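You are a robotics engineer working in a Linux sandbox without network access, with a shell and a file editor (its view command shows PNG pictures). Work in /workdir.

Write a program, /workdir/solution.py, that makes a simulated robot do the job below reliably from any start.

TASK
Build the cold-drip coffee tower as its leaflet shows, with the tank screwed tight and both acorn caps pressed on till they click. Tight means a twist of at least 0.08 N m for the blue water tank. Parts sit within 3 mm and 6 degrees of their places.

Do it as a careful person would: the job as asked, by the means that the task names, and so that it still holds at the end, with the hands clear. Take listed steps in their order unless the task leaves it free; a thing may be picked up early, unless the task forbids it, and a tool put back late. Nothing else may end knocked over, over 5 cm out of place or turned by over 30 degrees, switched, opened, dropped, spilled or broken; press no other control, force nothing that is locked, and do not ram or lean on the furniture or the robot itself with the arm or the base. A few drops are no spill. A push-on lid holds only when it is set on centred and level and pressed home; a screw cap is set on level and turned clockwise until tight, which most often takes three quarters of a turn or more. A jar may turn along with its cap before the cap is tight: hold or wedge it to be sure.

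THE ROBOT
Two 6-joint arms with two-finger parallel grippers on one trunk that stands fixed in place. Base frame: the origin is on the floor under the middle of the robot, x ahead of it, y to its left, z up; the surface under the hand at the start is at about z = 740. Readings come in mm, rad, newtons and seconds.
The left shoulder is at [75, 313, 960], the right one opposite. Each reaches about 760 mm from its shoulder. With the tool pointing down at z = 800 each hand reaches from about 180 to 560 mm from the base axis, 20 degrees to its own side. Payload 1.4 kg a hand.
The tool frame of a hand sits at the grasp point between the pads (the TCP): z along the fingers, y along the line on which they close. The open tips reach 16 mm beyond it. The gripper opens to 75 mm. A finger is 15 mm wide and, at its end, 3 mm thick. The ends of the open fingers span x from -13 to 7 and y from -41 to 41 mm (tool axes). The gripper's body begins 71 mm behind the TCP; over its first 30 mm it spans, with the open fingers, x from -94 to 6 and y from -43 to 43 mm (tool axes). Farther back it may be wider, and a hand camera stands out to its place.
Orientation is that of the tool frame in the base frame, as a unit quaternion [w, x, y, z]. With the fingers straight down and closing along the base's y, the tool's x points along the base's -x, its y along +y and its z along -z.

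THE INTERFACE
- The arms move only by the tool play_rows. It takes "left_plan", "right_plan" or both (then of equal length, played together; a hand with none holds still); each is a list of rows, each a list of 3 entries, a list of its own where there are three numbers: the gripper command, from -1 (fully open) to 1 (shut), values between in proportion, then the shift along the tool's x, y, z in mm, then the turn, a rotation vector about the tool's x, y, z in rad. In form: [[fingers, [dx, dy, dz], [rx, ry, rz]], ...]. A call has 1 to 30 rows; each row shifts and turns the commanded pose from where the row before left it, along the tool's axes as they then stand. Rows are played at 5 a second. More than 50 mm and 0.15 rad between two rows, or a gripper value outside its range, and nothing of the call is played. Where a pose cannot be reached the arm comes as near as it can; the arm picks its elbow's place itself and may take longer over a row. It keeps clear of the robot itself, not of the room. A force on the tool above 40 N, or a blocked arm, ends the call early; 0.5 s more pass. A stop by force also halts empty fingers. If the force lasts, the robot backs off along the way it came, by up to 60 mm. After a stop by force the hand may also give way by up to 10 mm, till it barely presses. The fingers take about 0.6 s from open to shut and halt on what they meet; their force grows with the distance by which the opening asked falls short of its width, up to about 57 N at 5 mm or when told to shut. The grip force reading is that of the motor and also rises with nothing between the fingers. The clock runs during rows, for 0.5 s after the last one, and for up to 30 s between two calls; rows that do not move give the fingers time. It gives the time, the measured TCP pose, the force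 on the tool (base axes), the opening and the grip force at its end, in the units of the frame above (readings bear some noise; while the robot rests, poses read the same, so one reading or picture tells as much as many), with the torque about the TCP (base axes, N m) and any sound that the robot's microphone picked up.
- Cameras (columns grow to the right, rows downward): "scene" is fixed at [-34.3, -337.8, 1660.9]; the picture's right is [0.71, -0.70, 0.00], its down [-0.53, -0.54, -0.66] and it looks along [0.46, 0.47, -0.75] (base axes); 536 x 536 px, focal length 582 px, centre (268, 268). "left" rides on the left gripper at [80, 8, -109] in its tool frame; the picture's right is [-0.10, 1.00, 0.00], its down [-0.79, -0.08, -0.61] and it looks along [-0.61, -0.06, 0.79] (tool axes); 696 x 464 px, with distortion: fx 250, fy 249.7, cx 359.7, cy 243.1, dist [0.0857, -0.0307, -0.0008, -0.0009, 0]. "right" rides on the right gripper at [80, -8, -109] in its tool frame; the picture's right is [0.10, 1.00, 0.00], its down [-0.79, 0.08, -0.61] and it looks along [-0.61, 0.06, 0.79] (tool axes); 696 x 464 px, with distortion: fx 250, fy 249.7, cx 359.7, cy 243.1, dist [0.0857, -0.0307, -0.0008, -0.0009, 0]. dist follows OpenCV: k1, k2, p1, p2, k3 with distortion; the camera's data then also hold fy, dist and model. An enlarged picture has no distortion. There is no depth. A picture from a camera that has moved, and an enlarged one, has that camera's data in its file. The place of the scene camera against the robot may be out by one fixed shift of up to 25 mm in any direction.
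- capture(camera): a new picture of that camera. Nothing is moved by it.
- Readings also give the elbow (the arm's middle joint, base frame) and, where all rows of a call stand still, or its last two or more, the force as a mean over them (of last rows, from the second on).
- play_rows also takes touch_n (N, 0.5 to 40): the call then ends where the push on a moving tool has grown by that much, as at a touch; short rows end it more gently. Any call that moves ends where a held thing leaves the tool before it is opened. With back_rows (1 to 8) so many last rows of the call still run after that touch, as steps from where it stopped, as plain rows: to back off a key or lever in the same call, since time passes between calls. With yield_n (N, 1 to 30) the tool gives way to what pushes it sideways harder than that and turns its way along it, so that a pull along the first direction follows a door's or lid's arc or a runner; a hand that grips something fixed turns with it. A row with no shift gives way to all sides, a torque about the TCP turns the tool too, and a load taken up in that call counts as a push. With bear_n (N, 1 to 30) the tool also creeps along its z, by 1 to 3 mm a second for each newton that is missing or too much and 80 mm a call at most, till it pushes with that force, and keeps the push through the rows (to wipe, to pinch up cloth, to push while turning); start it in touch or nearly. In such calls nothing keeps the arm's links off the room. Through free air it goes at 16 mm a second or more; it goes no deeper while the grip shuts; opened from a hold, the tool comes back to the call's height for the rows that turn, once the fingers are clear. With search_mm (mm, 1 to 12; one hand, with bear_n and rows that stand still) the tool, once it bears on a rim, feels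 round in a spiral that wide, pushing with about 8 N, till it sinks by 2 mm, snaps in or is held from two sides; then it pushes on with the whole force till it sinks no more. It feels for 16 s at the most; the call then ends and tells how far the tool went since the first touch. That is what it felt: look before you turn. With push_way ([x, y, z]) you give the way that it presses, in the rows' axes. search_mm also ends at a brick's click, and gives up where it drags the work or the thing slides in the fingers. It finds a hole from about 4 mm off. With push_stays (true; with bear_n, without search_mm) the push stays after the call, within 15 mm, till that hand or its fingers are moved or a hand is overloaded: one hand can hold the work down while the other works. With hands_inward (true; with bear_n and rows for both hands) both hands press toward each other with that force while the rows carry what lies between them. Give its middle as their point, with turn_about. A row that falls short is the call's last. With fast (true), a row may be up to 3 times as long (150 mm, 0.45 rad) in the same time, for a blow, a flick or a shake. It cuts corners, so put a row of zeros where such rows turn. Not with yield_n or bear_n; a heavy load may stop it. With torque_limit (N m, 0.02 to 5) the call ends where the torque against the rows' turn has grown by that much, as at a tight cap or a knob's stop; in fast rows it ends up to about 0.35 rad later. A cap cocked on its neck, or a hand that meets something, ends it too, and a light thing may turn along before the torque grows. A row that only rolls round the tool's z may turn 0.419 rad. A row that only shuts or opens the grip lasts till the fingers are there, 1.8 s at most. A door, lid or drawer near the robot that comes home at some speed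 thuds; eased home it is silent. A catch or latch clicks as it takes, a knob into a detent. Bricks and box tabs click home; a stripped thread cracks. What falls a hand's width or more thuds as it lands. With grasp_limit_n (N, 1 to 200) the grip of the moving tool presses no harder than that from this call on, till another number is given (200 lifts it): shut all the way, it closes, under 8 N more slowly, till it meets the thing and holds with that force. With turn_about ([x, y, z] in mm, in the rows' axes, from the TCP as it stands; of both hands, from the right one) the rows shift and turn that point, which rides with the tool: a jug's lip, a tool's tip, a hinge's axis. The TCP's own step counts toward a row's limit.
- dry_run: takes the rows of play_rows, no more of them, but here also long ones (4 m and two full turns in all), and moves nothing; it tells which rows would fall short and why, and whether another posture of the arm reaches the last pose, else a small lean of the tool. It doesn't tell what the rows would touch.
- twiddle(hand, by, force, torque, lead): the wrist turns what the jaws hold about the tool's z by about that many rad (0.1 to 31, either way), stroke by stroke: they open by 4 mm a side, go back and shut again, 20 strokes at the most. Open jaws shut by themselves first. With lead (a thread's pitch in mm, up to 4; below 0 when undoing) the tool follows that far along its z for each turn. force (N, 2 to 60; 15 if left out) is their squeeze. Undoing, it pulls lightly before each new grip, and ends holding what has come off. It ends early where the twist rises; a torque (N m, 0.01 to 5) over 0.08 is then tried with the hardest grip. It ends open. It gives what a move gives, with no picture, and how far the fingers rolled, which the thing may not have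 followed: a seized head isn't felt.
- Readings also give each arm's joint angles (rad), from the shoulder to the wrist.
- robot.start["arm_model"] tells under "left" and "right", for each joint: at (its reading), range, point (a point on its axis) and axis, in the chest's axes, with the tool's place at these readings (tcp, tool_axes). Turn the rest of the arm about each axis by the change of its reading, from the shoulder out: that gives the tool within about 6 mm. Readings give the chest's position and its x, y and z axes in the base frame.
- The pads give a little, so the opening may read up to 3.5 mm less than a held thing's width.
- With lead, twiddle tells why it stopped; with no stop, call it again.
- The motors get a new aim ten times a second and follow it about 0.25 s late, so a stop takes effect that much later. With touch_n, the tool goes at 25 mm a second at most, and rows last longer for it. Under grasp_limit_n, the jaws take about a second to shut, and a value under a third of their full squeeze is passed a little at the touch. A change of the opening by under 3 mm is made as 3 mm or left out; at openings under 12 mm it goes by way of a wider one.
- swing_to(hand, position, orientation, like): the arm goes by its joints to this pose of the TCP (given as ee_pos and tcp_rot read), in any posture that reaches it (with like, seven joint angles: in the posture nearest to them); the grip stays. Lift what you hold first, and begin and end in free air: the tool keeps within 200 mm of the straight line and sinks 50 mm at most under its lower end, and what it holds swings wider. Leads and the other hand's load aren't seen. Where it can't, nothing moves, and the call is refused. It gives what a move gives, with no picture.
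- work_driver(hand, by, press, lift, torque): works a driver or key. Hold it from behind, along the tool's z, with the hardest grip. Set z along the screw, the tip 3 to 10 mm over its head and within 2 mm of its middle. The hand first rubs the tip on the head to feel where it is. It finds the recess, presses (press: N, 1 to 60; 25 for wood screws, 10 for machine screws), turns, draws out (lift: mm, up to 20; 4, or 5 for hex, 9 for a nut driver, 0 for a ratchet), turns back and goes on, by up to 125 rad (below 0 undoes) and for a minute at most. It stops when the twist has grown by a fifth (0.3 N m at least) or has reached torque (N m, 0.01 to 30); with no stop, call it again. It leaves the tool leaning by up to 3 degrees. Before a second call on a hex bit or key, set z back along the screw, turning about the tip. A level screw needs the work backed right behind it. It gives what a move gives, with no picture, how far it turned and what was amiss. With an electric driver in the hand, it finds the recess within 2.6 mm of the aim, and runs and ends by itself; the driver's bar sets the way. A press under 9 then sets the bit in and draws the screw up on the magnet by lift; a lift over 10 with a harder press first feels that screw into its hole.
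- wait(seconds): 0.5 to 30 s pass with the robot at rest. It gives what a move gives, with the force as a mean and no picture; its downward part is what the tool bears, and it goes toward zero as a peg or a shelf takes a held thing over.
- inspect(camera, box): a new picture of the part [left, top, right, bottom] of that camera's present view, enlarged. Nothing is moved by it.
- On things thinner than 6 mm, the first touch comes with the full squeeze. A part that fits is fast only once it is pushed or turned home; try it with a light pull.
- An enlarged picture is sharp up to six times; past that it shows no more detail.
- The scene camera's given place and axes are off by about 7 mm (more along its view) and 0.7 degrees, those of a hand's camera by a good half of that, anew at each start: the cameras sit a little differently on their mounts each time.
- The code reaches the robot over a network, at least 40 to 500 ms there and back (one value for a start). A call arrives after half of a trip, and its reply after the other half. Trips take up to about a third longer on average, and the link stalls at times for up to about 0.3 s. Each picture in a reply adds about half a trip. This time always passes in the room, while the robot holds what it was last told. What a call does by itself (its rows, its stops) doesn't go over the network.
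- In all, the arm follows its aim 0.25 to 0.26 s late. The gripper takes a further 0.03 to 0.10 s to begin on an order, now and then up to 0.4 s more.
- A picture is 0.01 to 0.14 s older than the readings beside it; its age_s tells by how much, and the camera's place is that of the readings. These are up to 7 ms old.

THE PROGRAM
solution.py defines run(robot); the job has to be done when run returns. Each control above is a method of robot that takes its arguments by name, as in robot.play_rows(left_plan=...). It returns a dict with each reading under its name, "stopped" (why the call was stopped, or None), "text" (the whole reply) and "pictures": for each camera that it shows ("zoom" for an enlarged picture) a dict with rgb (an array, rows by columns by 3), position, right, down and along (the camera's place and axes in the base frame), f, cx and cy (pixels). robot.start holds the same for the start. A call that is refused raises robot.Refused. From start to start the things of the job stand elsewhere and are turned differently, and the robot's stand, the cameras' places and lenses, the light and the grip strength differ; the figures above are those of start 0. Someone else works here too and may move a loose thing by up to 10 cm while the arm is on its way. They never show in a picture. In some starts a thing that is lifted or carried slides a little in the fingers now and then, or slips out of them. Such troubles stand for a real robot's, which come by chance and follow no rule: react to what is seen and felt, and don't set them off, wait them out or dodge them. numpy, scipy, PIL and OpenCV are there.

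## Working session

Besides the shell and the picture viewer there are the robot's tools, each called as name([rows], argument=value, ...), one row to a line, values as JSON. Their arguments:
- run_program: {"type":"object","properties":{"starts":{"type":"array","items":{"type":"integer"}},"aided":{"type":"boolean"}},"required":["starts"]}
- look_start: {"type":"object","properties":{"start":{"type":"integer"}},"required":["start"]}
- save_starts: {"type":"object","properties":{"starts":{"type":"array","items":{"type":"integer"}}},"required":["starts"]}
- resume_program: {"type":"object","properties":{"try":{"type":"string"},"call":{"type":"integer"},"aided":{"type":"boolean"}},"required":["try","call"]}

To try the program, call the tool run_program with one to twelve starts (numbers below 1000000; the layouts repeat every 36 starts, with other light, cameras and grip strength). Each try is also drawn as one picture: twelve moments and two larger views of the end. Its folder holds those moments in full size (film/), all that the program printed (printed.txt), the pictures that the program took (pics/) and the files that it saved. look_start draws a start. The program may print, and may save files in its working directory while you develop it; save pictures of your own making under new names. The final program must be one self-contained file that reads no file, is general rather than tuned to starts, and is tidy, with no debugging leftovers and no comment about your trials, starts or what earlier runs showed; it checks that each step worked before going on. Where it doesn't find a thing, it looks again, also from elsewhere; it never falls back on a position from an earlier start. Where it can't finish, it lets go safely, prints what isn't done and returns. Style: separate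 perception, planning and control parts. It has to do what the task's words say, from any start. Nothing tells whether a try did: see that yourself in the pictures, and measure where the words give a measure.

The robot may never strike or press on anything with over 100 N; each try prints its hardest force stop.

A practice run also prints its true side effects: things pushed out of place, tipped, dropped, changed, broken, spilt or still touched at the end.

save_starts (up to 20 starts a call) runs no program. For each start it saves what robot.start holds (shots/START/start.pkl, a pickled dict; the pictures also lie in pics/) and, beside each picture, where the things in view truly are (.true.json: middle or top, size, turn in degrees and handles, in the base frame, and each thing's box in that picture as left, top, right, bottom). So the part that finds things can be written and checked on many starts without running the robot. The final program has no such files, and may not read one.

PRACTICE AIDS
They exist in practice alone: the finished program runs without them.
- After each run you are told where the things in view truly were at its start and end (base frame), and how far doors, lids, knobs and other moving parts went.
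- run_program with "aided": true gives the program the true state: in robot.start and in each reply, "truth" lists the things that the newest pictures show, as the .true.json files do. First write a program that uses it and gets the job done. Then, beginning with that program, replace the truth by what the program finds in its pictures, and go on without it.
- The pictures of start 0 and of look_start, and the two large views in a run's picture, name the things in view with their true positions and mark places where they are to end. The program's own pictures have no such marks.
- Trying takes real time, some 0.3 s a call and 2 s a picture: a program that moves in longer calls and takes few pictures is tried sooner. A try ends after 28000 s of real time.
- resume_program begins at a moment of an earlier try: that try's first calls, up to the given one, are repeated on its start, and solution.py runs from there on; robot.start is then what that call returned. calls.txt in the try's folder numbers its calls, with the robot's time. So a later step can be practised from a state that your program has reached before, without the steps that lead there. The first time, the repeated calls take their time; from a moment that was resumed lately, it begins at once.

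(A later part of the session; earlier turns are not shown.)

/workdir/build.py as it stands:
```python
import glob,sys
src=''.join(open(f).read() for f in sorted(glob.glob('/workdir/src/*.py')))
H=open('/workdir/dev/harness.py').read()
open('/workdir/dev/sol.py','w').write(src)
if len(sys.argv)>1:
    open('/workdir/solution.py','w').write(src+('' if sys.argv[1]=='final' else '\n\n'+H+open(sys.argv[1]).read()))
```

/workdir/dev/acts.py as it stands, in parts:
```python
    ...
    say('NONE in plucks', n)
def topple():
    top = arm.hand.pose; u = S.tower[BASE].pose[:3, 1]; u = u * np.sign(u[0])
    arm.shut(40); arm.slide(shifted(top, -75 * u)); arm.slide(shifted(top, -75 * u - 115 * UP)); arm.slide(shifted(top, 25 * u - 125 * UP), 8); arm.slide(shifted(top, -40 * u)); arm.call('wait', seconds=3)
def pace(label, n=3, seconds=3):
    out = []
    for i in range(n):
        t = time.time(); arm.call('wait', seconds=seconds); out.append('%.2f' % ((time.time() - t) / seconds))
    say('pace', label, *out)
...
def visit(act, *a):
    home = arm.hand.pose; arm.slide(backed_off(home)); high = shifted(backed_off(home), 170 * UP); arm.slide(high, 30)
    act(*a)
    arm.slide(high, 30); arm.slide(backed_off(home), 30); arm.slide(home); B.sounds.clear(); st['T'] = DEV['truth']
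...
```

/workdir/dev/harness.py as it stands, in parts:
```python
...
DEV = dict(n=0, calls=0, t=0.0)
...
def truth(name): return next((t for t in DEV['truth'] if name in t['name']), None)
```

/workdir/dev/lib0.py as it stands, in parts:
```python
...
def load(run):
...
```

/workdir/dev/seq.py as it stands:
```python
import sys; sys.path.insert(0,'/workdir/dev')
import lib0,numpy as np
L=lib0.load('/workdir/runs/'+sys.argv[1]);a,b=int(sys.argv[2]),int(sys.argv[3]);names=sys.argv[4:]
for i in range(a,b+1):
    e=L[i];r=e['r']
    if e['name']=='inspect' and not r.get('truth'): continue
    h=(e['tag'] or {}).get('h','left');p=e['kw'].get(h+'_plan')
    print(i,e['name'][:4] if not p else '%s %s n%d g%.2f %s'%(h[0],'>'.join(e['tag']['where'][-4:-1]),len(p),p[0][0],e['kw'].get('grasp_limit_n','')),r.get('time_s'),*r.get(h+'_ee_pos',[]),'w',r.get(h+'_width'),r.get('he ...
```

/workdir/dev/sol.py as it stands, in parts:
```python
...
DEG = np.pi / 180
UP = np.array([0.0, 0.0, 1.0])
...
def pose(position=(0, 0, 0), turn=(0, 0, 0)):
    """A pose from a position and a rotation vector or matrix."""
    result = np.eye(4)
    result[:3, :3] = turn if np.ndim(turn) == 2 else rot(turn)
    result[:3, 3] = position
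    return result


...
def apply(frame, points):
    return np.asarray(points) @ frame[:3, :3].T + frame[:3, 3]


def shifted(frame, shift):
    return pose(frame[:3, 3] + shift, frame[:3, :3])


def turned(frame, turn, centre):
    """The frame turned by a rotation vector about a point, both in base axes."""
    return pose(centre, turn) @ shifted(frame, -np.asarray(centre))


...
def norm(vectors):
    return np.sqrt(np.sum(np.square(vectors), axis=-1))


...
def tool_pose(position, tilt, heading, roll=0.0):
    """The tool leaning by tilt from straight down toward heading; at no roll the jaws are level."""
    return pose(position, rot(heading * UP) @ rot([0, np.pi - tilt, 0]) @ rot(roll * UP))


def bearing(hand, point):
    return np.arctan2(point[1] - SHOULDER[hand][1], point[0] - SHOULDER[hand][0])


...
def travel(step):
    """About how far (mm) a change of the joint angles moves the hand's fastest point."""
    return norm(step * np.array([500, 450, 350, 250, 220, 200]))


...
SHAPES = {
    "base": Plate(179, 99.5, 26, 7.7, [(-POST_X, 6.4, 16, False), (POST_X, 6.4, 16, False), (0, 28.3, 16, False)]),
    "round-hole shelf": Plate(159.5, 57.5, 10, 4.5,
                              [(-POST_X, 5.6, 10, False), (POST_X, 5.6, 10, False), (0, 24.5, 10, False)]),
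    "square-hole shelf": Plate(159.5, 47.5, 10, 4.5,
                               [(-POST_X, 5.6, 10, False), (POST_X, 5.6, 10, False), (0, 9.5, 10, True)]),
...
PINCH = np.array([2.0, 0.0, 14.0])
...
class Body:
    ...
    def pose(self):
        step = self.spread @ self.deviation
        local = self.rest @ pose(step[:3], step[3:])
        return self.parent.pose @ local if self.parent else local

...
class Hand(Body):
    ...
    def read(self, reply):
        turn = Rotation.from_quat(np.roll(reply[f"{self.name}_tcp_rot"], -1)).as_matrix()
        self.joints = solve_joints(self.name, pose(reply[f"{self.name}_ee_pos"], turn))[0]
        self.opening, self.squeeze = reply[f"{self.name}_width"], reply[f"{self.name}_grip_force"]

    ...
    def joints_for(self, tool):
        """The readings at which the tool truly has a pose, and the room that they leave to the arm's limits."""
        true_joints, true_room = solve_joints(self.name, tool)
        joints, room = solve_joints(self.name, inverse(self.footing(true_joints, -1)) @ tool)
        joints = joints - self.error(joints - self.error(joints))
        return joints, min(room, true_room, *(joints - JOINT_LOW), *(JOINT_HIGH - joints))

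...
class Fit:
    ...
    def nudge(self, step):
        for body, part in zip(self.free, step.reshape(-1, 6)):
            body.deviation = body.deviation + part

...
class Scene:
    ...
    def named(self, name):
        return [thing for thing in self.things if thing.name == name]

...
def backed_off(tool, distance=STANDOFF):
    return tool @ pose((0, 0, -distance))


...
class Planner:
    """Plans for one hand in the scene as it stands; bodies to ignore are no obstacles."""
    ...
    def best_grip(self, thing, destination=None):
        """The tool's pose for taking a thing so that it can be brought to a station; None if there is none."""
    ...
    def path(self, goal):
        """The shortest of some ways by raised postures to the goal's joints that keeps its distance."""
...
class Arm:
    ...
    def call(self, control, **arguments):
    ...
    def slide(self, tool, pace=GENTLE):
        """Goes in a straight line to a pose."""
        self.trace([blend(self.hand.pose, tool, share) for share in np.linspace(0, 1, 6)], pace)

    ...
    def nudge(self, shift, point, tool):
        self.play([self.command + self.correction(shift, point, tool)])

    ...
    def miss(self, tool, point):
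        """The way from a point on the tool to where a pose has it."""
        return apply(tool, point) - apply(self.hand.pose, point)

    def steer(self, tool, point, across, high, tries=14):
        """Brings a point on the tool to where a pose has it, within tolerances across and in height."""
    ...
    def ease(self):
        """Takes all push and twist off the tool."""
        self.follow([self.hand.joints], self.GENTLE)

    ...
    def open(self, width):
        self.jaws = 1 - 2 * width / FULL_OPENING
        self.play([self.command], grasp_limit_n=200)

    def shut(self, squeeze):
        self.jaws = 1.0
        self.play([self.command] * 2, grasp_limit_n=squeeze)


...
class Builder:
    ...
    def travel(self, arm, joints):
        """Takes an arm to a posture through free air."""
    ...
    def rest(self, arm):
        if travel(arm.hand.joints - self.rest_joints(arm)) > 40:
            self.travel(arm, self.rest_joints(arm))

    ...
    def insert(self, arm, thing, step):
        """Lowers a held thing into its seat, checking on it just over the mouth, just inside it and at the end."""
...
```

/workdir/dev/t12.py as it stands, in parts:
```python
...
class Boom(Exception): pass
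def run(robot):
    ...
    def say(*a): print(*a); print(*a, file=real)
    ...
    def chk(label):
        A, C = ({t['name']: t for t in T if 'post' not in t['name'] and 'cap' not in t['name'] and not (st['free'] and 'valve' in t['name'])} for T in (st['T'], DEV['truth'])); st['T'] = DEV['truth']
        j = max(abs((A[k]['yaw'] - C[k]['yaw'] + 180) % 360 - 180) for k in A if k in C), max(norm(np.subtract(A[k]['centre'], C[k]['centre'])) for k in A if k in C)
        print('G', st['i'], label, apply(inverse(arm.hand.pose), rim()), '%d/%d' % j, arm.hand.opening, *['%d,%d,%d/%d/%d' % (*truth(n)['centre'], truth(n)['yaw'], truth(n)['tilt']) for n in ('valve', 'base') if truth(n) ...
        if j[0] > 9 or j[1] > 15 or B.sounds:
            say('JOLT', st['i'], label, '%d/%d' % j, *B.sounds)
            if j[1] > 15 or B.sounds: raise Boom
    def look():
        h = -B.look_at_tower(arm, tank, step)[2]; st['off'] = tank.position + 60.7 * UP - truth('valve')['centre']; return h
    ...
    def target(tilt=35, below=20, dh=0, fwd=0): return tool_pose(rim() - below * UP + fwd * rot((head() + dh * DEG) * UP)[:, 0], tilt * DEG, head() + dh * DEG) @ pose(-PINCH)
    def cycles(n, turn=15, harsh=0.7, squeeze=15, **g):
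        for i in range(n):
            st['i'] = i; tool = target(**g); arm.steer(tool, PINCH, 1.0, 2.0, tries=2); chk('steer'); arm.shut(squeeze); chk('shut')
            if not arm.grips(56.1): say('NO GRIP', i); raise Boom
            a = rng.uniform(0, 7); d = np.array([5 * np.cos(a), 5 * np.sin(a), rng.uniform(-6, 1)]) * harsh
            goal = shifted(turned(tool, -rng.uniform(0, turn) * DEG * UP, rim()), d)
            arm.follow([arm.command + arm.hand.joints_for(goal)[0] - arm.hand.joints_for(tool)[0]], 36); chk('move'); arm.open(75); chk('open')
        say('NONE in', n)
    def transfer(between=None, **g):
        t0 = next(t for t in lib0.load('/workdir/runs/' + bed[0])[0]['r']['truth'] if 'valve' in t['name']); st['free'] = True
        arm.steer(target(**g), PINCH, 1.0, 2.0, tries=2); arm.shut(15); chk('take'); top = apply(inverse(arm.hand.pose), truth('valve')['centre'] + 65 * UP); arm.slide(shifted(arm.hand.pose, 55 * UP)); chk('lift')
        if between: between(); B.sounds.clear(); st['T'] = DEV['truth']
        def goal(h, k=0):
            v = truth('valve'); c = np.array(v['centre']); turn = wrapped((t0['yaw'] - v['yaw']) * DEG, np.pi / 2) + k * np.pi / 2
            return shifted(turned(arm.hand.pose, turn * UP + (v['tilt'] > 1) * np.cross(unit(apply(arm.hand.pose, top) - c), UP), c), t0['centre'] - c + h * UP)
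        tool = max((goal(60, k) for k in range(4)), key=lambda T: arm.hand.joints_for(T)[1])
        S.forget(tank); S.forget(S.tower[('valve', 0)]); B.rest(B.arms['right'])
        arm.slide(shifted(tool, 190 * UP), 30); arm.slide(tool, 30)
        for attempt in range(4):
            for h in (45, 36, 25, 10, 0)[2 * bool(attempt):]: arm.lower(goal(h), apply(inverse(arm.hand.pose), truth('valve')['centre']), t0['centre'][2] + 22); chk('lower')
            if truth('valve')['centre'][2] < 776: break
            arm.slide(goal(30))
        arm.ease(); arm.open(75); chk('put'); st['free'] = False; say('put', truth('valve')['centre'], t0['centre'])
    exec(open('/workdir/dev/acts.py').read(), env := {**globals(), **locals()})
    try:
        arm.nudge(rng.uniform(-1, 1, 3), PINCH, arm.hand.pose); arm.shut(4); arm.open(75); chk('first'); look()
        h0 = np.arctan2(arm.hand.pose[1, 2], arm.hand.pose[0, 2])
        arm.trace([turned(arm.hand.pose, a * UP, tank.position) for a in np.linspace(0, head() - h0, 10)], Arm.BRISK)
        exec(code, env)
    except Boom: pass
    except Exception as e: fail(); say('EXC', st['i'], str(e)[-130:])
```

```bash
cd /workdir && cat > tmp/q.py <<'E'
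import sys; sys.path.insert(0,'/workdir/dev')
import lib0, numpy as np
np.set_printoptions(precision=0,suppress=True,linewidth=200)
for run,c,name in (('053_start55',606,'dish'),('053_start46',445,'dish'),('023_start7',325,'collar'),('023_start14',101,'small carafe'),('051_start7',517,'post'),('051_start9',483,'post')):
    L=lib0.load('/workdir/runs/'+run)
    for i in (c-1,c,c+1):
        e=L[i]; r=e['r']
        if 'left_ee_pos' not in r: continue
        t=min((t for t in r['truth'] if name in t['name']),key=lambda t:np.linalg.norm(np.subtract(t['centre'],r['left_ee_pos'])))
        print(run,i,e['name'],'t%.1f'%r['time_s'],r['left_ee_pos'],r['left_width'],r['left_grip_force'],t['centre'],t['yaw'],t['tilt'],r.get('heard') or '',(r['stopped'] or '')[:60])
E
python3 tmp/q.py | cut -c1-200 | head -40
```

```text
053_start55 605 play_rows t907.2 [378.0, 53.3, 771.3] 51.0 16.1 [380.0, 62.0, 748.0] -99.0 0  
053_start55 606 play_rows t910.0 [379.4, 53.7, 820.6] 33.8 0.0 [379.0, 62.0, 747.0] -100.0 0  stopped in row 8 (left hand): the held thing left the tool; 
053_start55 607 wait t911.8 [379.0, 53.5, 820.2] 6.6 0.2 [379.0, 62.0, 747.0] -100.0 0  
053_start46 444 play_rows t663.6 [342.0, 76.4, 757.3] 50.8 17.1 [339.0, 68.0, 748.0] -102.0 0  
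053_start46 445 play_rows t665.6 [343.0, 75.3, 801.6] 40.0 0.0 [338.0, 69.0, 747.0] -103.0 0  stopped in row 6 (left hand): the held thing left the tool; 
053_start46 446 wait t667.5 [343.3, 75.8, 801.7] 13.0 0.0 [338.0, 69.0, 747.0] -103.0 0  
023_start7 325 play_rows t447.1 [403.7, 338.9, 855.5] 21.1 0.1 [373.0, 350.0, 747.0] -104.0 0  stopped in row 3 (left hand): the held thing left the tool; 
023_start7 326 wait t448.9 [403.9, 338.6, 855.5] 0.0 9.9 [373.0, 350.0, 747.0] -104.0 0  
023_start14 100 play_rows t138.7 [377.5, 504.8, 776.0] 53.6 16.2 [378.0, 510.0, 770.0] -104.0 0  
023_start14 101 play_rows t140.9 [377.7, 504.3, 823.7] 41.9 0.2 [374.0, 512.0, 770.0] -107.0 0  stopped in row 8 (left hand): the held thing left the tool; 
023_start14 102 wait t142.6 [377.5, 504.6, 823.7] 17.8 0.0 [374.0, 512.0, 770.0] -107.0 0  
051_start7 516 play_rows t732.9 [570.8, -153.1, 815.9] 17.0 29.8 [576.0, -158.0, 799.0] -90.0 2  
051_start7 517 play_rows t735.9 [568.1, -151.1, 859.7] 16.6 28.5 [573.0, -156.0, 815.0] -94.0 1  
051_start9 482 play_rows t595.5 [620.0, -109.7, 835.2] 16.7 28.2 [628.0, -106.0, 799.0] -91.0 1  
051_start9 483 play_rows t597.9 [619.1, -107.7, 878.5] 16.3 26.1 [626.0, -106.0, 825.0] -89.0 5  
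```

```bash
cd /workdir && cat >> dev/acts.py <<'E'
def tap(who, point):
    a = B.arms[who]; tool = max((tool_pose(point, t * DEG, bearing(who, point)) @ pose((-5, 0, -16)) for t in (15, 30, 45, 60)), key=lambda T: min(a.hand.joints_for(T)[1], 0.2))
    a.jaws = 1.0; B.travel(a, a.hand.joints_for(shifted(tool, 50 * UP))[0]); a.slide(shifted(tool, -12 * UP), 8); a.slide(shifted(tool, (4, 4, -12)), 8); say('tap', '%.0f' % a.miss(tool, PINCH)[2]); a.slide(shifted(tool, 50 * UP))
def taps():
    tap('right', apply(S.named('rack')[0].pose, (0, 0, 22))); B.rest(B.arms['right']); st['T'] = DEV['truth']
def rub():
    tool = target(); arm.steer(tool, PINCH, 1.0, 2.0, tries=2); arm.shut(2); chk('shut'); z = arm.hand.pose[2, 3]
    arm.slide(shifted(turned(tool, 0.15 * tool[:3, 1], apply(tool, PINCH)), -22 * UP), 5); say('rub %.0f' % (arm.hand.pose[2, 3] - z)); chk('rub'); arm.ease(); arm.open(75); chk('open')
E
cat > dev/variants.txt <<'E'
taps(); cycles(14, turn=8)
E
```

```text
(no output)
```

resume_program(try="053_start54", call=970, aided=true)

```text
start 54: the program ran to its end; ended at 1302 s after 28 calls; force stops 1, the hardest at 40 N; side effects: tower collar on the floor; tower cup on the floor; tower filter on the floor; tower dish on the floor; tower upper0 on the floor; tower upper1 on the floor; picture: runs/079_start54/film.png
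truly, at the start (base frame, mm): tower base middle [563.0, 202.0, 753.0], turned -118.0 degrees; cork pad middle [372.0, 606.0, 756.0], turned -123.0 degrees; small carafe middle [345.0, 517.0, 770.0], turned -95.0 degrees; carafe funnel middle [365.0, 393.0, 750.0], turned -83.0 degrees; two-pin post middle [621.0, 12.0, 809.0], turned -86.0 degrees; two-pin post middle [625.0, -48.0, 809.0], turned -86.0 degrees; round-hole shelf middle [493.0, 477.0, 757.0], turned -77.0 degrees; brass collar middle [412.0, 312.0, 747.0], turned -100.0 degrees; amber brew cup middle [370.0, 220.0, 770.0], turned -97.0 degrees; stemmed filter middle [414.0, 136.0, 765.0], turned -88.0 degrees; drip dish middle [383.0, 56.0, 747.0], turned -94.0 degrees; socket post middle [629.0, -108.0, 798.0], turned -86.0 degrees; socket post middle [633.0, -168.0, 798.0], turned -86.0 degrees; square-hole shelf middle [584.0, 498.0, 757.0], turned -77.0 degrees; drip valve middle [507.0, -16.0, 772.0], turned -106.0 degrees; tank lid middle [460.0, -222.0, 752.0], turned -89.0 degrees
truly, at the end (base frame, mm): tower base middle [580.0, 190.0, 753.0], turned -125.0 degrees; cork pad middle [580.0, 190.0, 754.0], turned -174.0 degrees; small carafe middle [724.0, 136.0, 768.0], turned -7.0 degrees; carafe funnel middle [458.0, 306.0, 750.0], turned -55.0 degrees; two-pin post middle [623.0, 231.0, 818.0], turned -69.0 degrees; two-pin post middle [545.0, 131.0, 814.0], turned -95.0 degrees; round-hole shelf middle [548.0, 64.0, 840.0], turned 92.0 degrees; brass collar middle [3064.0, -2529.0, 1049.0], turned 88.0 degrees; amber brew cup middle [2661.0, -2161.0, 836.0], turned 174.0 degrees; stemmed filter middle [2625.0, -1912.0, 442.0], turned -34.0 degrees; drip dish middle [3334.0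, -1178.0, 1585.0], turned 165.0 degrees; socket post middle [1471.0, 730.0, 1467.0], turned -157.0 degrees; socket post middle [25.0, 426.0, 97.0], turned 147.0 degrees; square-hole shelf middle [474.0, 684.0, 835.0], turned 167.0 degrees; drip valve middle [583.0, -1021.0, 893.0], turned -38.0 degrees; tank lid middle [460.0, -222.0, 752.0], turned -89.0 degrees
tap 0
EXC 2  the force on the tool passed its limit at 40 N (the readings are from after the stop); the commanded pose is now the measured one
```

```bash
cd /workdir && tail -6 runs/079_start54/out.txt | cut -c1-170; sed -i 's/shifted(top, 25 \* u - 125 \* UP)/shifted(top, 42 * u - 125 * UP)/' dev/acts.py && cat > dev/variants.txt <<'E'
transfer(topple, dh=-14); pace('block', 2); cycles(16, turn=8)
E
```

```text
   shut left 55.2 tilt 35 head -21 hand moved [ 0.   0.1 -0.   0.1 -0.  -0.1]
G 2 shut [-10.4   0.2  -2.1] 1/0 55.2 563,203,948/-121/1 563,202,753/-118/0
G 2 move [-9.5  1.5 -3. ] 0/0 55.2 563,203,948/-121/1 563,202,753/-118/0
   TEXT 26 stopped in row 1 (left hand): the force on the tool passed its limit at 40 N (the readings are from after the stop); the commanded pose is now the measured one
FAIL Setback('the left arm stopped: stopped in row 1 (left hand): the force on the tool passed its limit at 40 N (the readings are from after the stop); the commanded pos
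EXC 2  the force on the tool passed its limit at 40 N (the readings are from after the stop); the commanded pose is now the measured one
```

resume_program(try="053_start54", call=970, aided=true)

```text
start 54: the program ran to its end; ended at 1452 s after 131 calls; force stops 0; side effects: none; picture: runs/080_start54/film.png
truly, at the start (base frame, mm): tower base middle [563.0, 202.0, 753.0], turned -118.0 degrees; cork pad middle [372.0, 606.0, 756.0], turned -123.0 degrees; small carafe middle [345.0, 517.0, 770.0], turned -95.0 degrees; carafe funnel middle [365.0, 393.0, 750.0], turned -83.0 degrees; two-pin post middle [621.0, 12.0, 809.0], turned -86.0 degrees; two-pin post middle [625.0, -48.0, 809.0], turned -86.0 degrees; round-hole shelf middle [493.0, 477.0, 757.0], turned -77.0 degrees; brass collar middle [412.0, 312.0, 747.0], turned -100.0 degrees; amber brew cup middle [370.0, 220.0, 770.0], turned -97.0 degrees; stemmed filter middle [414.0, 136.0, 765.0], turned -88.0 degrees; drip dish middle [383.0, 56.0, 747.0], turned -94.0 degrees; socket post middle [629.0, -108.0, 798.0], turned -86.0 degrees; socket post middle [633.0, -168.0, 798.0], turned -86.0 degrees; square-hole shelf middle [584.0, 498.0, 757.0], turned -77.0 degrees; drip valve middle [507.0, -16.0, 772.0], turned -106.0 degrees; tank lid middle [460.0, -222.0, 752.0], turned -89.0 degrees
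truly, at the end (base frame, mm): tower base middle [563.0, 202.0, 753.0], turned -118.0 degrees; small carafe middle [564.0, 203.0, 789.0], turned -144.0 degrees; carafe funnel middle [458.0, 306.0, 750.0], turned -55.0 degrees; two-pin post middle [533.0, 146.0, 813.0], turned -85.0 degrees; round-hole shelf middle [563.0, 202.0, 855.0], turned -118.0 degrees; brass collar middle [563.0, 202.0, 861.0], turned -107.0 degrees; amber brew cup middle [564.0, 201.0, 874.0], turned -86.0 degrees; stemmed filter middle [564.0, 201.0, 873.0], turned -55.0 degrees; drip dish middle [564.0, 202.0, 906.0], turned -60.0 degrees; socket post middle [721.0, 150.0, 763.0], turned -136.0 degrees; socket post middle [632.0, 60.0, 763.0], turned -134.0 degrees; square-hole shelf middle [649.0, 132.0, 764.0], turned -135.0 degrees; drip valve middle [505.0, -16.0, 772.0], turned -104.0 degrees; tank lid middle [460.0, -222.0, 752.0], turned -89.0 degrees; acorn cap middle [684.0, 188.0, 763.0], turned -136.0 degrees; acorn cap middle [593.0, 97.0, 763.0], turned -134.0 degrees
put [507.0, -17.0, 772.0] [507.0, -16.0, 772.0]
pace block 0.68 0.68
NONE in 16
```

```bash
cd /workdir && python3 - <<'E'
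s=open('/workdir/dev/acts.py').read()
s=s.replace("def topple():","def topple(far=42):").replace("shifted(top, 42 * u - 125 * UP), 8); arm.slide(shifted(top, -40 * u));","shifted(top, far * u - 125 * UP), 8); say('pushed', truth('square')['centre'], truth('square')['tilt'], truth('base')['tilt']); arm.slide(shifted(top, -75 * u - 115 * UP), 8); arm.slide(shifted(top, -40 * u));")
open('/workdir/dev/acts.py','w').write(s)
E
cat > dev/variants.txt <<'E'
transfer(lambda: topple(-15), dh=-14); cycles(12, turn=8)
E
```

```text
(no output)
```

resume_program(try="053_start54", call=970, aided=true)

```text
start 54: the program ran to its end; ended at 1271 s after 10 calls; force stops 1, the hardest at 40 N; side effects: tower cap1 on the floor; picture: runs/081_start54/film.png
truly, at the start (base frame, mm): tower base middle [563.0, 202.0, 753.0], turned -118.0 degrees; cork pad middle [372.0, 606.0, 756.0], turned -123.0 degrees; small carafe middle [345.0, 517.0, 770.0], turned -95.0 degrees; carafe funnel middle [365.0, 393.0, 750.0], turned -83.0 degrees; two-pin post middle [621.0, 12.0, 809.0], turned -86.0 degrees; two-pin post middle [625.0, -48.0, 809.0], turned -86.0 degrees; round-hole shelf middle [493.0, 477.0, 757.0], turned -77.0 degrees; brass collar middle [412.0, 312.0, 747.0], turned -100.0 degrees; amber brew cup middle [370.0, 220.0, 770.0], turned -97.0 degrees; stemmed filter middle [414.0, 136.0, 765.0], turned -88.0 degrees; drip dish middle [383.0, 56.0, 747.0], turned -94.0 degrees; socket post middle [629.0, -108.0, 798.0], turned -86.0 degrees; socket post middle [633.0, -168.0, 798.0], turned -86.0 degrees; square-hole shelf middle [584.0, 498.0, 757.0], turned -77.0 degrees; drip valve middle [507.0, -16.0, 772.0], turned -106.0 degrees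; tank lid middle [460.0, -222.0, 752.0], turned -89.0 degrees
truly, at the end (base frame, mm): tower base middle [563.0, 202.0, 753.0], turned -118.0 degrees; cork pad middle [563.0, 202.0, 754.0], turned -166.0 degrees; small carafe middle [563.0, 203.0, 789.0], turned -144.0 degrees; carafe funnel middle [458.0, 306.0, 750.0], turned -55.0 degrees; two-pin post middle [534.0, 150.0, 814.0], turned -82.0 degrees; round-hole shelf middle [570.0, 206.0, 856.0], turned -124.0 degrees; brass collar middle [571.0, 207.0, 862.0], turned -118.0 degrees; amber brew cup middle [572.0, 206.0, 875.0], turned -96.0 degrees; stemmed filter middle [571.0, 203.0, 876.0], turned -45.0 degrees; drip dish middle [575.0, 207.0, 911.0], turned -59.0 degrees; socket post middle [623.0, 256.0, 914.0], turned -35.0 degrees; socket post middle [562.0, 144.0, 913.0], turned -40.0 degrees; square-hole shelf middle [609.0, 195.0, 949.0], turned -114.0 degrees; drip valve middle [608.0, 196.0, 947.0], turned -114.0 degrees; tank lid middle [460.0, -222.0, 752.0], turned -89.0 degrees; acorn cap middle [690.0, 197.0, 954.0], turned -78.0 degrees
EXC -1  the force on the tool passed its limit at 40 N (the readings are from after the stop); the commanded pose is now the measured one
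```

```bash
cd /workdir && python3 - <<'E'
s=open('/workdir/dev/t12.py').read()
s=s.replace("        arm.steer(target(**g), PINCH, 1.0, 2.0, tries=2); arm.shut(15); chk('take'); top","        if g: arm.steer(target(**g), PINCH, 1.0, 2.0, tries=2); arm.shut(15)\n        chk('take'); top")
s=s.replace("    try:\n        arm.nudge(","    try:\n        if code.startswith('look()'): exec(code, env); return\n        arm.nudge(")
open('/workdir/dev/t12.py','w').write(s)
E
cat > dev/variants.txt <<'E'
look(); transfer(lambda: topple(-15)); cycles(12, turn=8)
E
python3 build.py dev/t12.py
```

```text
(no output)
```

resume_program(try="053_start54", call=970, aided=true)

```text
start 54: the program ran to its end; ended at 1342 s after 59 calls; force stops 0; side effects: tower tank is still touched; picture: runs/082_start54/film.png
truly, at the start (base frame, mm): tower base middle [563.0, 202.0, 753.0], turned -118.0 degrees; cork pad middle [372.0, 606.0, 756.0], turned -123.0 degrees; small carafe middle [345.0, 517.0, 770.0], turned -95.0 degrees; carafe funnel middle [365.0, 393.0, 750.0], turned -83.0 degrees; two-pin post middle [621.0, 12.0, 809.0], turned -86.0 degrees; two-pin post middle [625.0, -48.0, 809.0], turned -86.0 degrees; round-hole shelf middle [493.0, 477.0, 757.0], turned -77.0 degrees; brass collar middle [412.0, 312.0, 747.0], turned -100.0 degrees; amber brew cup middle [370.0, 220.0, 770.0], turned -97.0 degrees; stemmed filter middle [414.0, 136.0, 765.0], turned -88.0 degrees; drip dish middle [383.0, 56.0, 747.0], turned -94.0 degrees; socket post middle [629.0, -108.0, 798.0], turned -86.0 degrees; socket post middle [633.0, -168.0, 798.0], turned -86.0 degrees; square-hole shelf middle [584.0, 498.0, 757.0], turned -77.0 degrees; drip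 valve middle [507.0, -16.0, 772.0], turned -106.0 degrees; tank lid middle [460.0, -222.0, 752.0], turned -89.0 degrees
truly, at the end (base frame, mm): tower base middle [563.0, 202.0, 753.0], turned -118.0 degrees; cork pad middle [563.0, 202.0, 754.0], turned -166.0 degrees; small carafe middle [563.0, 203.0, 789.0], turned -144.0 degrees; carafe funnel middle [458.0, 306.0, 750.0], turned -55.0 degrees; two-pin post middle [533.0, 145.0, 813.0], turned -80.0 degrees; round-hole shelf middle [564.0, 202.0, 855.0], turned -118.0 degrees; brass collar middle [564.0, 201.0, 860.0], turned -110.0 degrees; amber brew cup middle [565.0, 201.0, 874.0], turned -93.0 degrees; stemmed filter middle [565.0, 202.0, 873.0], turned -59.0 degrees; drip dish middle [565.0, 201.0, 905.0], turned -67.0 degrees; socket post middle [594.0, 258.0, 912.0], turned -34.0 degrees; socket post middle [532.0, 145.0, 912.0], turned -48.0 degrees; square-hole shelf middle [563.0, 202.0, 951.0], turned -118.0 degrees; drip valve middle [474.0, -8.0, 774.0], turned -100.0 degrees; tank lid middle [460.0, -222.0, 752.0], turned -89.0 degrees; acorn cap middle [594.0, 258.0, 966.0], turned -61.0 degrees
pushed [585.0, 189.0, 950.0] 9 0
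put [507.0, -15.0, 772.0] [507.0, -16.0, 772.0]
JOLT 2 shut 12/34
```

```bash
cd /workdir && cat >> dev/acts.py <<'E'
def droplid():
    a = B.arms['right']; lid = S.named('lid')[0]; tool = Planner(S, a.hand, [lid, arm.hand]).best_grip(lid); a.jaws = 0.0
    B.travel(a, a.hand.joints_for(backed_off(tool))[0]); a.steer(tool, PINCH, 1.5, 1.5, tries=4); a.shut(25); a.slide(shifted(tool, 200 * UP), 30); a.open(75); a.call('wait', seconds=2); say('lid', truth('lid') and truth('lid')['centre'], *B.sounds)
E
cat > dev/variants.txt <<'E'
look(); transfer(lambda: (topple(22), droplid())); cycles(12, turn=8)
E
```

```text
(no output)
```

resume_program(try="053_start54", call=970, aided=true)

```text
start 54: the program ran to its end; ended at 1346 s after 59 calls; force stops 0; side effects: tower block tipped; picture: runs/083_start54/film.png
truly, at the start (base frame, mm): tower base middle [563.0, 202.0, 753.0], turned -118.0 degrees; cork pad middle [372.0, 606.0, 756.0], turned -123.0 degrees; small carafe middle [345.0, 517.0, 770.0], turned -95.0 degrees; carafe funnel middle [365.0, 393.0, 750.0], turned -83.0 degrees; two-pin post middle [621.0, 12.0, 809.0], turned -86.0 degrees; two-pin post middle [625.0, -48.0, 809.0], turned -86.0 degrees; round-hole shelf middle [493.0, 477.0, 757.0], turned -77.0 degrees; brass collar middle [412.0, 312.0, 747.0], turned -100.0 degrees; amber brew cup middle [370.0, 220.0, 770.0], turned -97.0 degrees; stemmed filter middle [414.0, 136.0, 765.0], turned -88.0 degrees; drip dish middle [383.0, 56.0, 747.0], turned -94.0 degrees; socket post middle [629.0, -108.0, 798.0], turned -86.0 degrees; socket post middle [633.0, -168.0, 798.0], turned -86.0 degrees; square-hole shelf middle [584.0, 498.0, 757.0], turned -77.0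 degrees; drip valve middle [507.0, -16.0, 772.0], turned -106.0 degrees; tank lid middle [460.0, -222.0, 752.0], turned -89.0 degrees
truly, at the end (base frame, mm): tower base middle [563.0, 202.0, 753.0], turned -118.0 degrees; cork pad middle [563.0, 202.0, 754.0], turned -166.0 degrees; small carafe middle [564.0, 203.0, 789.0], turned -144.0 degrees; carafe funnel middle [458.0, 306.0, 750.0], turned -55.0 degrees; two-pin post middle [598.0, 256.0, 814.0], turned -66.0 degrees; two-pin post middle [537.0, 143.0, 814.0], turned -81.0 degrees; round-hole shelf middle [571.0, 198.0, 856.0], turned -118.0 degrees; brass collar middle [572.0, 197.0, 862.0], turned -109.0 degrees; amber brew cup middle [573.0, 195.0, 875.0], turned -89.0 degrees; stemmed filter middle [574.0, 195.0, 874.0], turned -54.0 degrees; drip dish middle [577.0, 194.0, 906.0], turned -63.0 degrees; socket post middle [609.0, 250.0, 914.0], turned -34.0 degrees; socket post middle [548.0, 137.0, 914.0], turned -49.0 degrees; square-hole shelf middle [584.0, 190.0, 951.0], turned -118.0 degrees; drip valve middle [471.0, 8.0, 755.0], turned -177.0 degrees; tank lid middle [435.0, -215.0, 752.0], turned -89.0 degrees
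pushed [635.0, 162.0, 945.0] 26 12
lid [435.0, -215.0, 752.0]
put [508.0, -17.0, 772.0] [507.0, -16.0, 772.0]
JOLT 1 open 64/50
```

```bash
cd /workdir && cat > dev/variants.txt <<'E'
look(); transfer(); visit(dropit); cycles(14, turn=8)
E
```

```text
(no output)
```

resume_program(try="053_start54", call=970, aided=true)

```text
start 54: the program ran to its end; ended at 1346 s after 56 calls; force stops 0; side effects: tower tank is still touched; picture: runs/084_start54/film.png
truly, at the start (base frame, mm): tower base middle [563.0, 202.0, 753.0], turned -118.0 degrees; cork pad middle [372.0, 606.0, 756.0], turned -123.0 degrees; small carafe middle [345.0, 517.0, 770.0], turned -95.0 degrees; carafe funnel middle [365.0, 393.0, 750.0], turned -83.0 degrees; two-pin post middle [621.0, 12.0, 809.0], turned -86.0 degrees; two-pin post middle [625.0, -48.0, 809.0], turned -86.0 degrees; round-hole shelf middle [493.0, 477.0, 757.0], turned -77.0 degrees; brass collar middle [412.0, 312.0, 747.0], turned -100.0 degrees; amber brew cup middle [370.0, 220.0, 770.0], turned -97.0 degrees; stemmed filter middle [414.0, 136.0, 765.0], turned -88.0 degrees; drip dish middle [383.0, 56.0, 747.0], turned -94.0 degrees; socket post middle [629.0, -108.0, 798.0], turned -86.0 degrees; socket post middle [633.0, -168.0, 798.0], turned -86.0 degrees; square-hole shelf middle [584.0, 498.0, 757.0], turned -77.0 degrees; drip valve middle [507.0, -16.0, 772.0], turned -106.0 degrees; tank lid middle [460.0, -222.0, 752.0], turned -89.0 degrees
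truly, at the end (base frame, mm): tower base middle [563.0, 202.0, 753.0], turned -118.0 degrees; small carafe middle [563.0, 203.0, 789.0], turned -144.0 degrees; carafe funnel middle [458.0, 306.0, 750.0], turned -55.0 degrees; two-pin post middle [532.0, 146.0, 813.0], turned -79.0 degrees; round-hole shelf middle [563.0, 202.0, 855.0], turned -118.0 degrees; brass collar middle [563.0, 202.0, 860.0], turned -111.0 degrees; amber brew cup middle [563.0, 203.0, 874.0], turned -94.0 degrees; stemmed filter middle [563.0, 203.0, 873.0], turned -60.0 degrees; drip dish middle [563.0, 203.0, 905.0], turned -69.0 degrees; socket post middle [441.0, 216.0, 757.0], turned -59.0 degrees; socket post middle [418.0, 89.0, 757.0], turned -67.0 degrees; square-hole shelf middle [467.0, 146.0, 764.0], turned -100.0 degrees; drip valve middle [495.0, -3.0, 774.0], turned -89.0 degrees; tank lid middle [460.0, -222.0, 752.0], turned -89.0 degrees; acorn cap middle [493.0, 207.0, 766.0], turned -88.0 degrees; acorn cap middle [470.0, 80.0, 766.0], turned -89.0 degrees
put [508.0, -16.0, 772.0] [507.0, -16.0, 772.0]
shelf 48.0
pace dropped 0.77 0.86 0.81
left [467.0, 146.0, 764.0] 80
JOLT 0 shut 17/18
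```

```bash
cd /workdir; grep -h TEXT runs/08[034]_start54/out.txt | cut -c1-100; python3 - <<'E'
import cv2,glob,numpy as np
ims=[cv2.imread(sorted(glob.glob('/workdir/runs/%s_start54/film/*'%r))[-1]) for r in ('070','080','084')]
c=lambda im: cv2.resize(im[60:330,280:520],None,fx=2,fy=2)
cv2.imwrite('/workdir/tmp/a.png',np.hstack([c(i) for i in ims]))
E
python3 dev/seq.py 084_start54 52 57 valve 2>&1 | cut -c1-150; python3 dev/seq.py 080_start54 13 18 valve square base 2>&1 | cut -c1-190
```

```text
   TEXT 16 None ['heard: thud']
   TEXT 17 None ['heard: thud']
   TEXT 43 None ['heard: thud']
52 l cycles>steer>nudge n1 g-1.00  1342.9 503.2 -20.5 852.0 w 75.0  drip :508,-16,772/-106/0
53 l cycles>steer>nudge n1 g-1.00  1343.8 502.3 -20.1 850.4 w 75.0  drip :508,-16,772/-106/0
54 l <module>>cycles>shut n2 g1.00 15 1346.3 501.0 -20.5 849.1 w 54.5  drip :495,-3,774/-89/7
Traceback (most recent call last):
  File "/workdir/dev/seq.py", line 5, in <module>
    e=L[i];r=e['r']
      ~^^^
IndexError: list index out of range
13 l slide>trace>follow n10 g1.00  1279.2 487.5 249.0 1063.0 w 54.5  tower:563,202,753/-118/0 squar:562,202,951/-118/0 drip :487,247,988/-118/4
14 l slide>trace>follow n13 g1.00  1282.4 485.7 248.6 948.9 w 54.5  tower:563,202,753/-118/0 squar:562,202,951/-118/0 drip :485,247,875/-118/4
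15 l slide>trace>follow n19 g1.00  1286.9 578.2 195.5 941.7 w 54.5  tower:568,199,766/-118/18 squar:653,153,941/-118/32 drip :576,199,868/-117/6
16 l slide>trace>follow n16 g1.00  1290.7 518.4 231.4 1062.1 w 54.5 thud tower:563,202,753/-118/0 squar:649,132,764/-135/90 drip :518,229,987/-119/4
17 wait 1294.3 518.4 231.5 1062.0 w 54.5  tower:563,202,753/-118/0 squar:649,132,764/-135/90 drip :518,230,987/-119/4
18 r rest>travel>follow n15 g-1.00  1298.0 294.5 -419.2 1017.9 w 74.5  tower:563,202,753/-118/0 squar:649,132,764/-135/90 drip :518,230,987/-119/4
```

View /workdir/tmp/a.png

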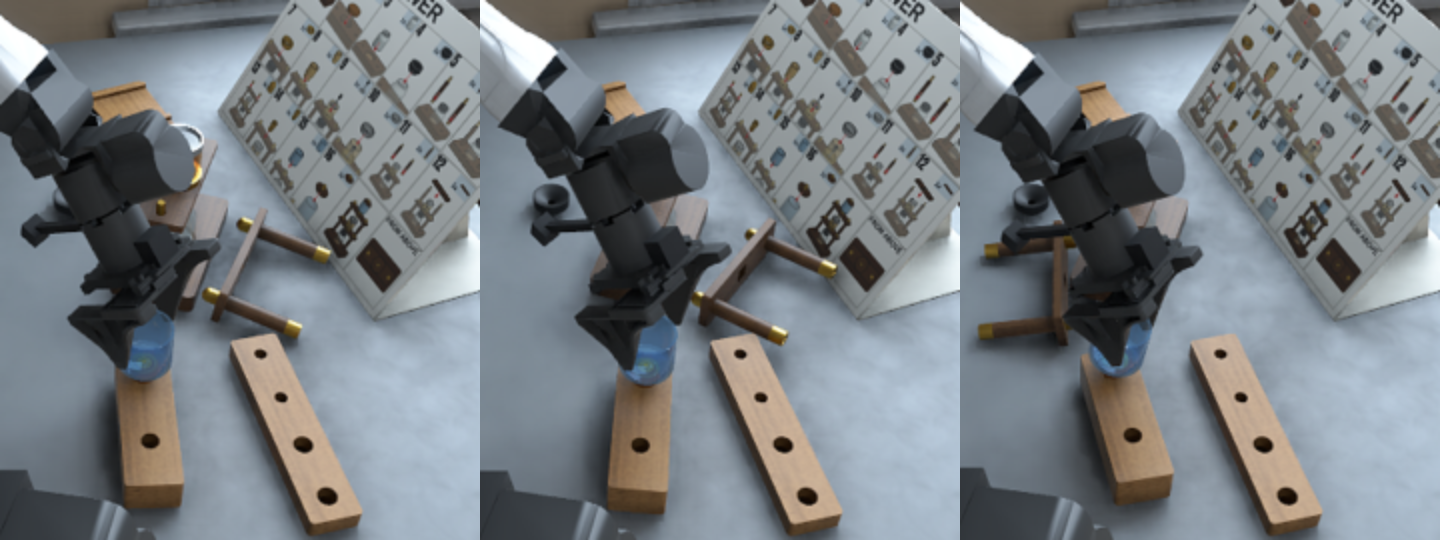

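```bash
cd /workdir && cat > tmp/q.py <<'E'
import sys,pickle; sys.path.insert(0,'/workdir/dev')
from sol import *
np.set_printoptions(precision=2,suppress=True,linewidth=200)
class U(pickle.Unpickler):
    def persistent_load(s,k): return SHAPES[k]
S=U(open('/workdir/runs/053_start54/L/132.pkl','rb')).load()[0]
sh,fr=S.fixtures[2]; print(fr,sh.low,sh.high)
for y in np.linspace(sh.low[1]+50,sh.high[1]-50,5):
    for z in (770,820,900):
        h=(z-fr[2,3])/fr[2,2]; p=apply(fr,(0,y,h))
        print(p,[round(S.hands['left'].joints_for(tool_pose(p,t*DEG,bearing('left',p))@pose((-5,0,-16)))[1],2) for t in (55,65,75,85)])
E
python3 tmp/q.py; python3 - <<'E'
import json,glob
f=sorted(glob.glob('/workdir/shots/18/pics/*scene*.true.json'))[0]
d=json.load(open(f)); print(type(d), str(d)[:600])
E
```

```text
[[  0.85  -0.17   0.49 779.51]
 [  0.15   0.99   0.09 272.85]
 [ -0.5    0.     0.86 838.97]
 [  0.     0.     0.     1.  ]] [   0.   -238.51 -300.  ] [ 60.   232.43 212.32]
[772.5   80.26 770.  ] [np.float64(-0.22), np.float64(0.03), np.float64(0.14), np.float64(0.16)]
[801.09  85.26 820.  ] [np.float64(-0.45), np.float64(-0.19), np.float64(-0.01), np.float64(0.1)]
[846.85  93.25 900.  ] [np.float64(-0.93), np.float64(-0.61), np.float64(-0.36), np.float64(-0.21)]
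[756.54 171.62 770.  ] [np.float64(0.1), np.float64(0.19), np.float64(0.24), np.float64(0.25)]
[785.14 176.61 820.  ] [np.float64(-0.15), np.float64(0.11), np.float64(0.18), np.float64(0.21)]
[830.89 184.6  900.  ] [np.float64(-0.63), np.float64(-0.32), np.float64(-0.09), np.float64(0.09)]
[740.59 262.97 770.  ] [np.float64(0.19), np.float64(0.25), np.float64(0.29), np.float64(0.3)]
[769.18 267.96 820.  ] [np.float64(0.08), np.float64(0.19), np.float64(0.24), np.float64(0.27)]
[814.94 275.95 900.  ] [np.float64(-0.42), np.float64(-0.12), np.float64(0.11), np.float64(0.18)]
[724.63 354.32 770.  ] [np.float64(0.22), np.float64(0.28), np.float64(0.31), np.float64(0.32)]
[753.23 359.31 820.  ] [np.float64(0.14), np.float64(0.23), np.float64(0.27), np.float64(0.29)]
[798.98 367.3  900.  ] [np.float64(-0.31), np.float64(-0.02), np.float64(0.16), np.float64(0.21)]
[708.68 445.67 770.  ] [np.float64(0.23), np.float64(0.28), np.float64(0.32), np.float64(0.31)]
[737.28 450.66 820.  ] [np.float64(0.15), np.float64(0.23), np.float64(0.28), np.float64(0.3)]
[783.03 458.65 900.  ] [np.float64(-0.3), np.float64(-0.01), np.float64(0.17), np.float64(0.22)]
<class 'dict'> {'time_s': 0.0, 'things': [{'name': 'tower base', 'centre': [563.0, 202.0, 753.0], 'size': [180.0, 100.0, 26.0], 'yaw': -118.0, 'tilt': 0, 'foot_top_z': [740.0, 766.0], 'box': [235, 220, 299, 296]}, {'name': 'cork pad', 'centre': [372.0, 606.0, 756.0], 'size': [55.0, 55.0, 9.0], 'yaw': -123.0, 'tilt': 0, 'foot_top_z': [752.0, 761.0], 'box': [91, 163, 119, 179]}, {'name': 'small carafe', 'centre': [345.0, 517.0, 770.0], 'size': [55.0, 55.0, 60.0], 'yaw': -95.0, 'tilt': 0, 'foot_top_z': [740.0, 800.0], 'box': [85, 169, 117, 208]}, {'name': 'carafe funnel', 'centre': [365.0, 393.0, 750.0], 'size'
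```

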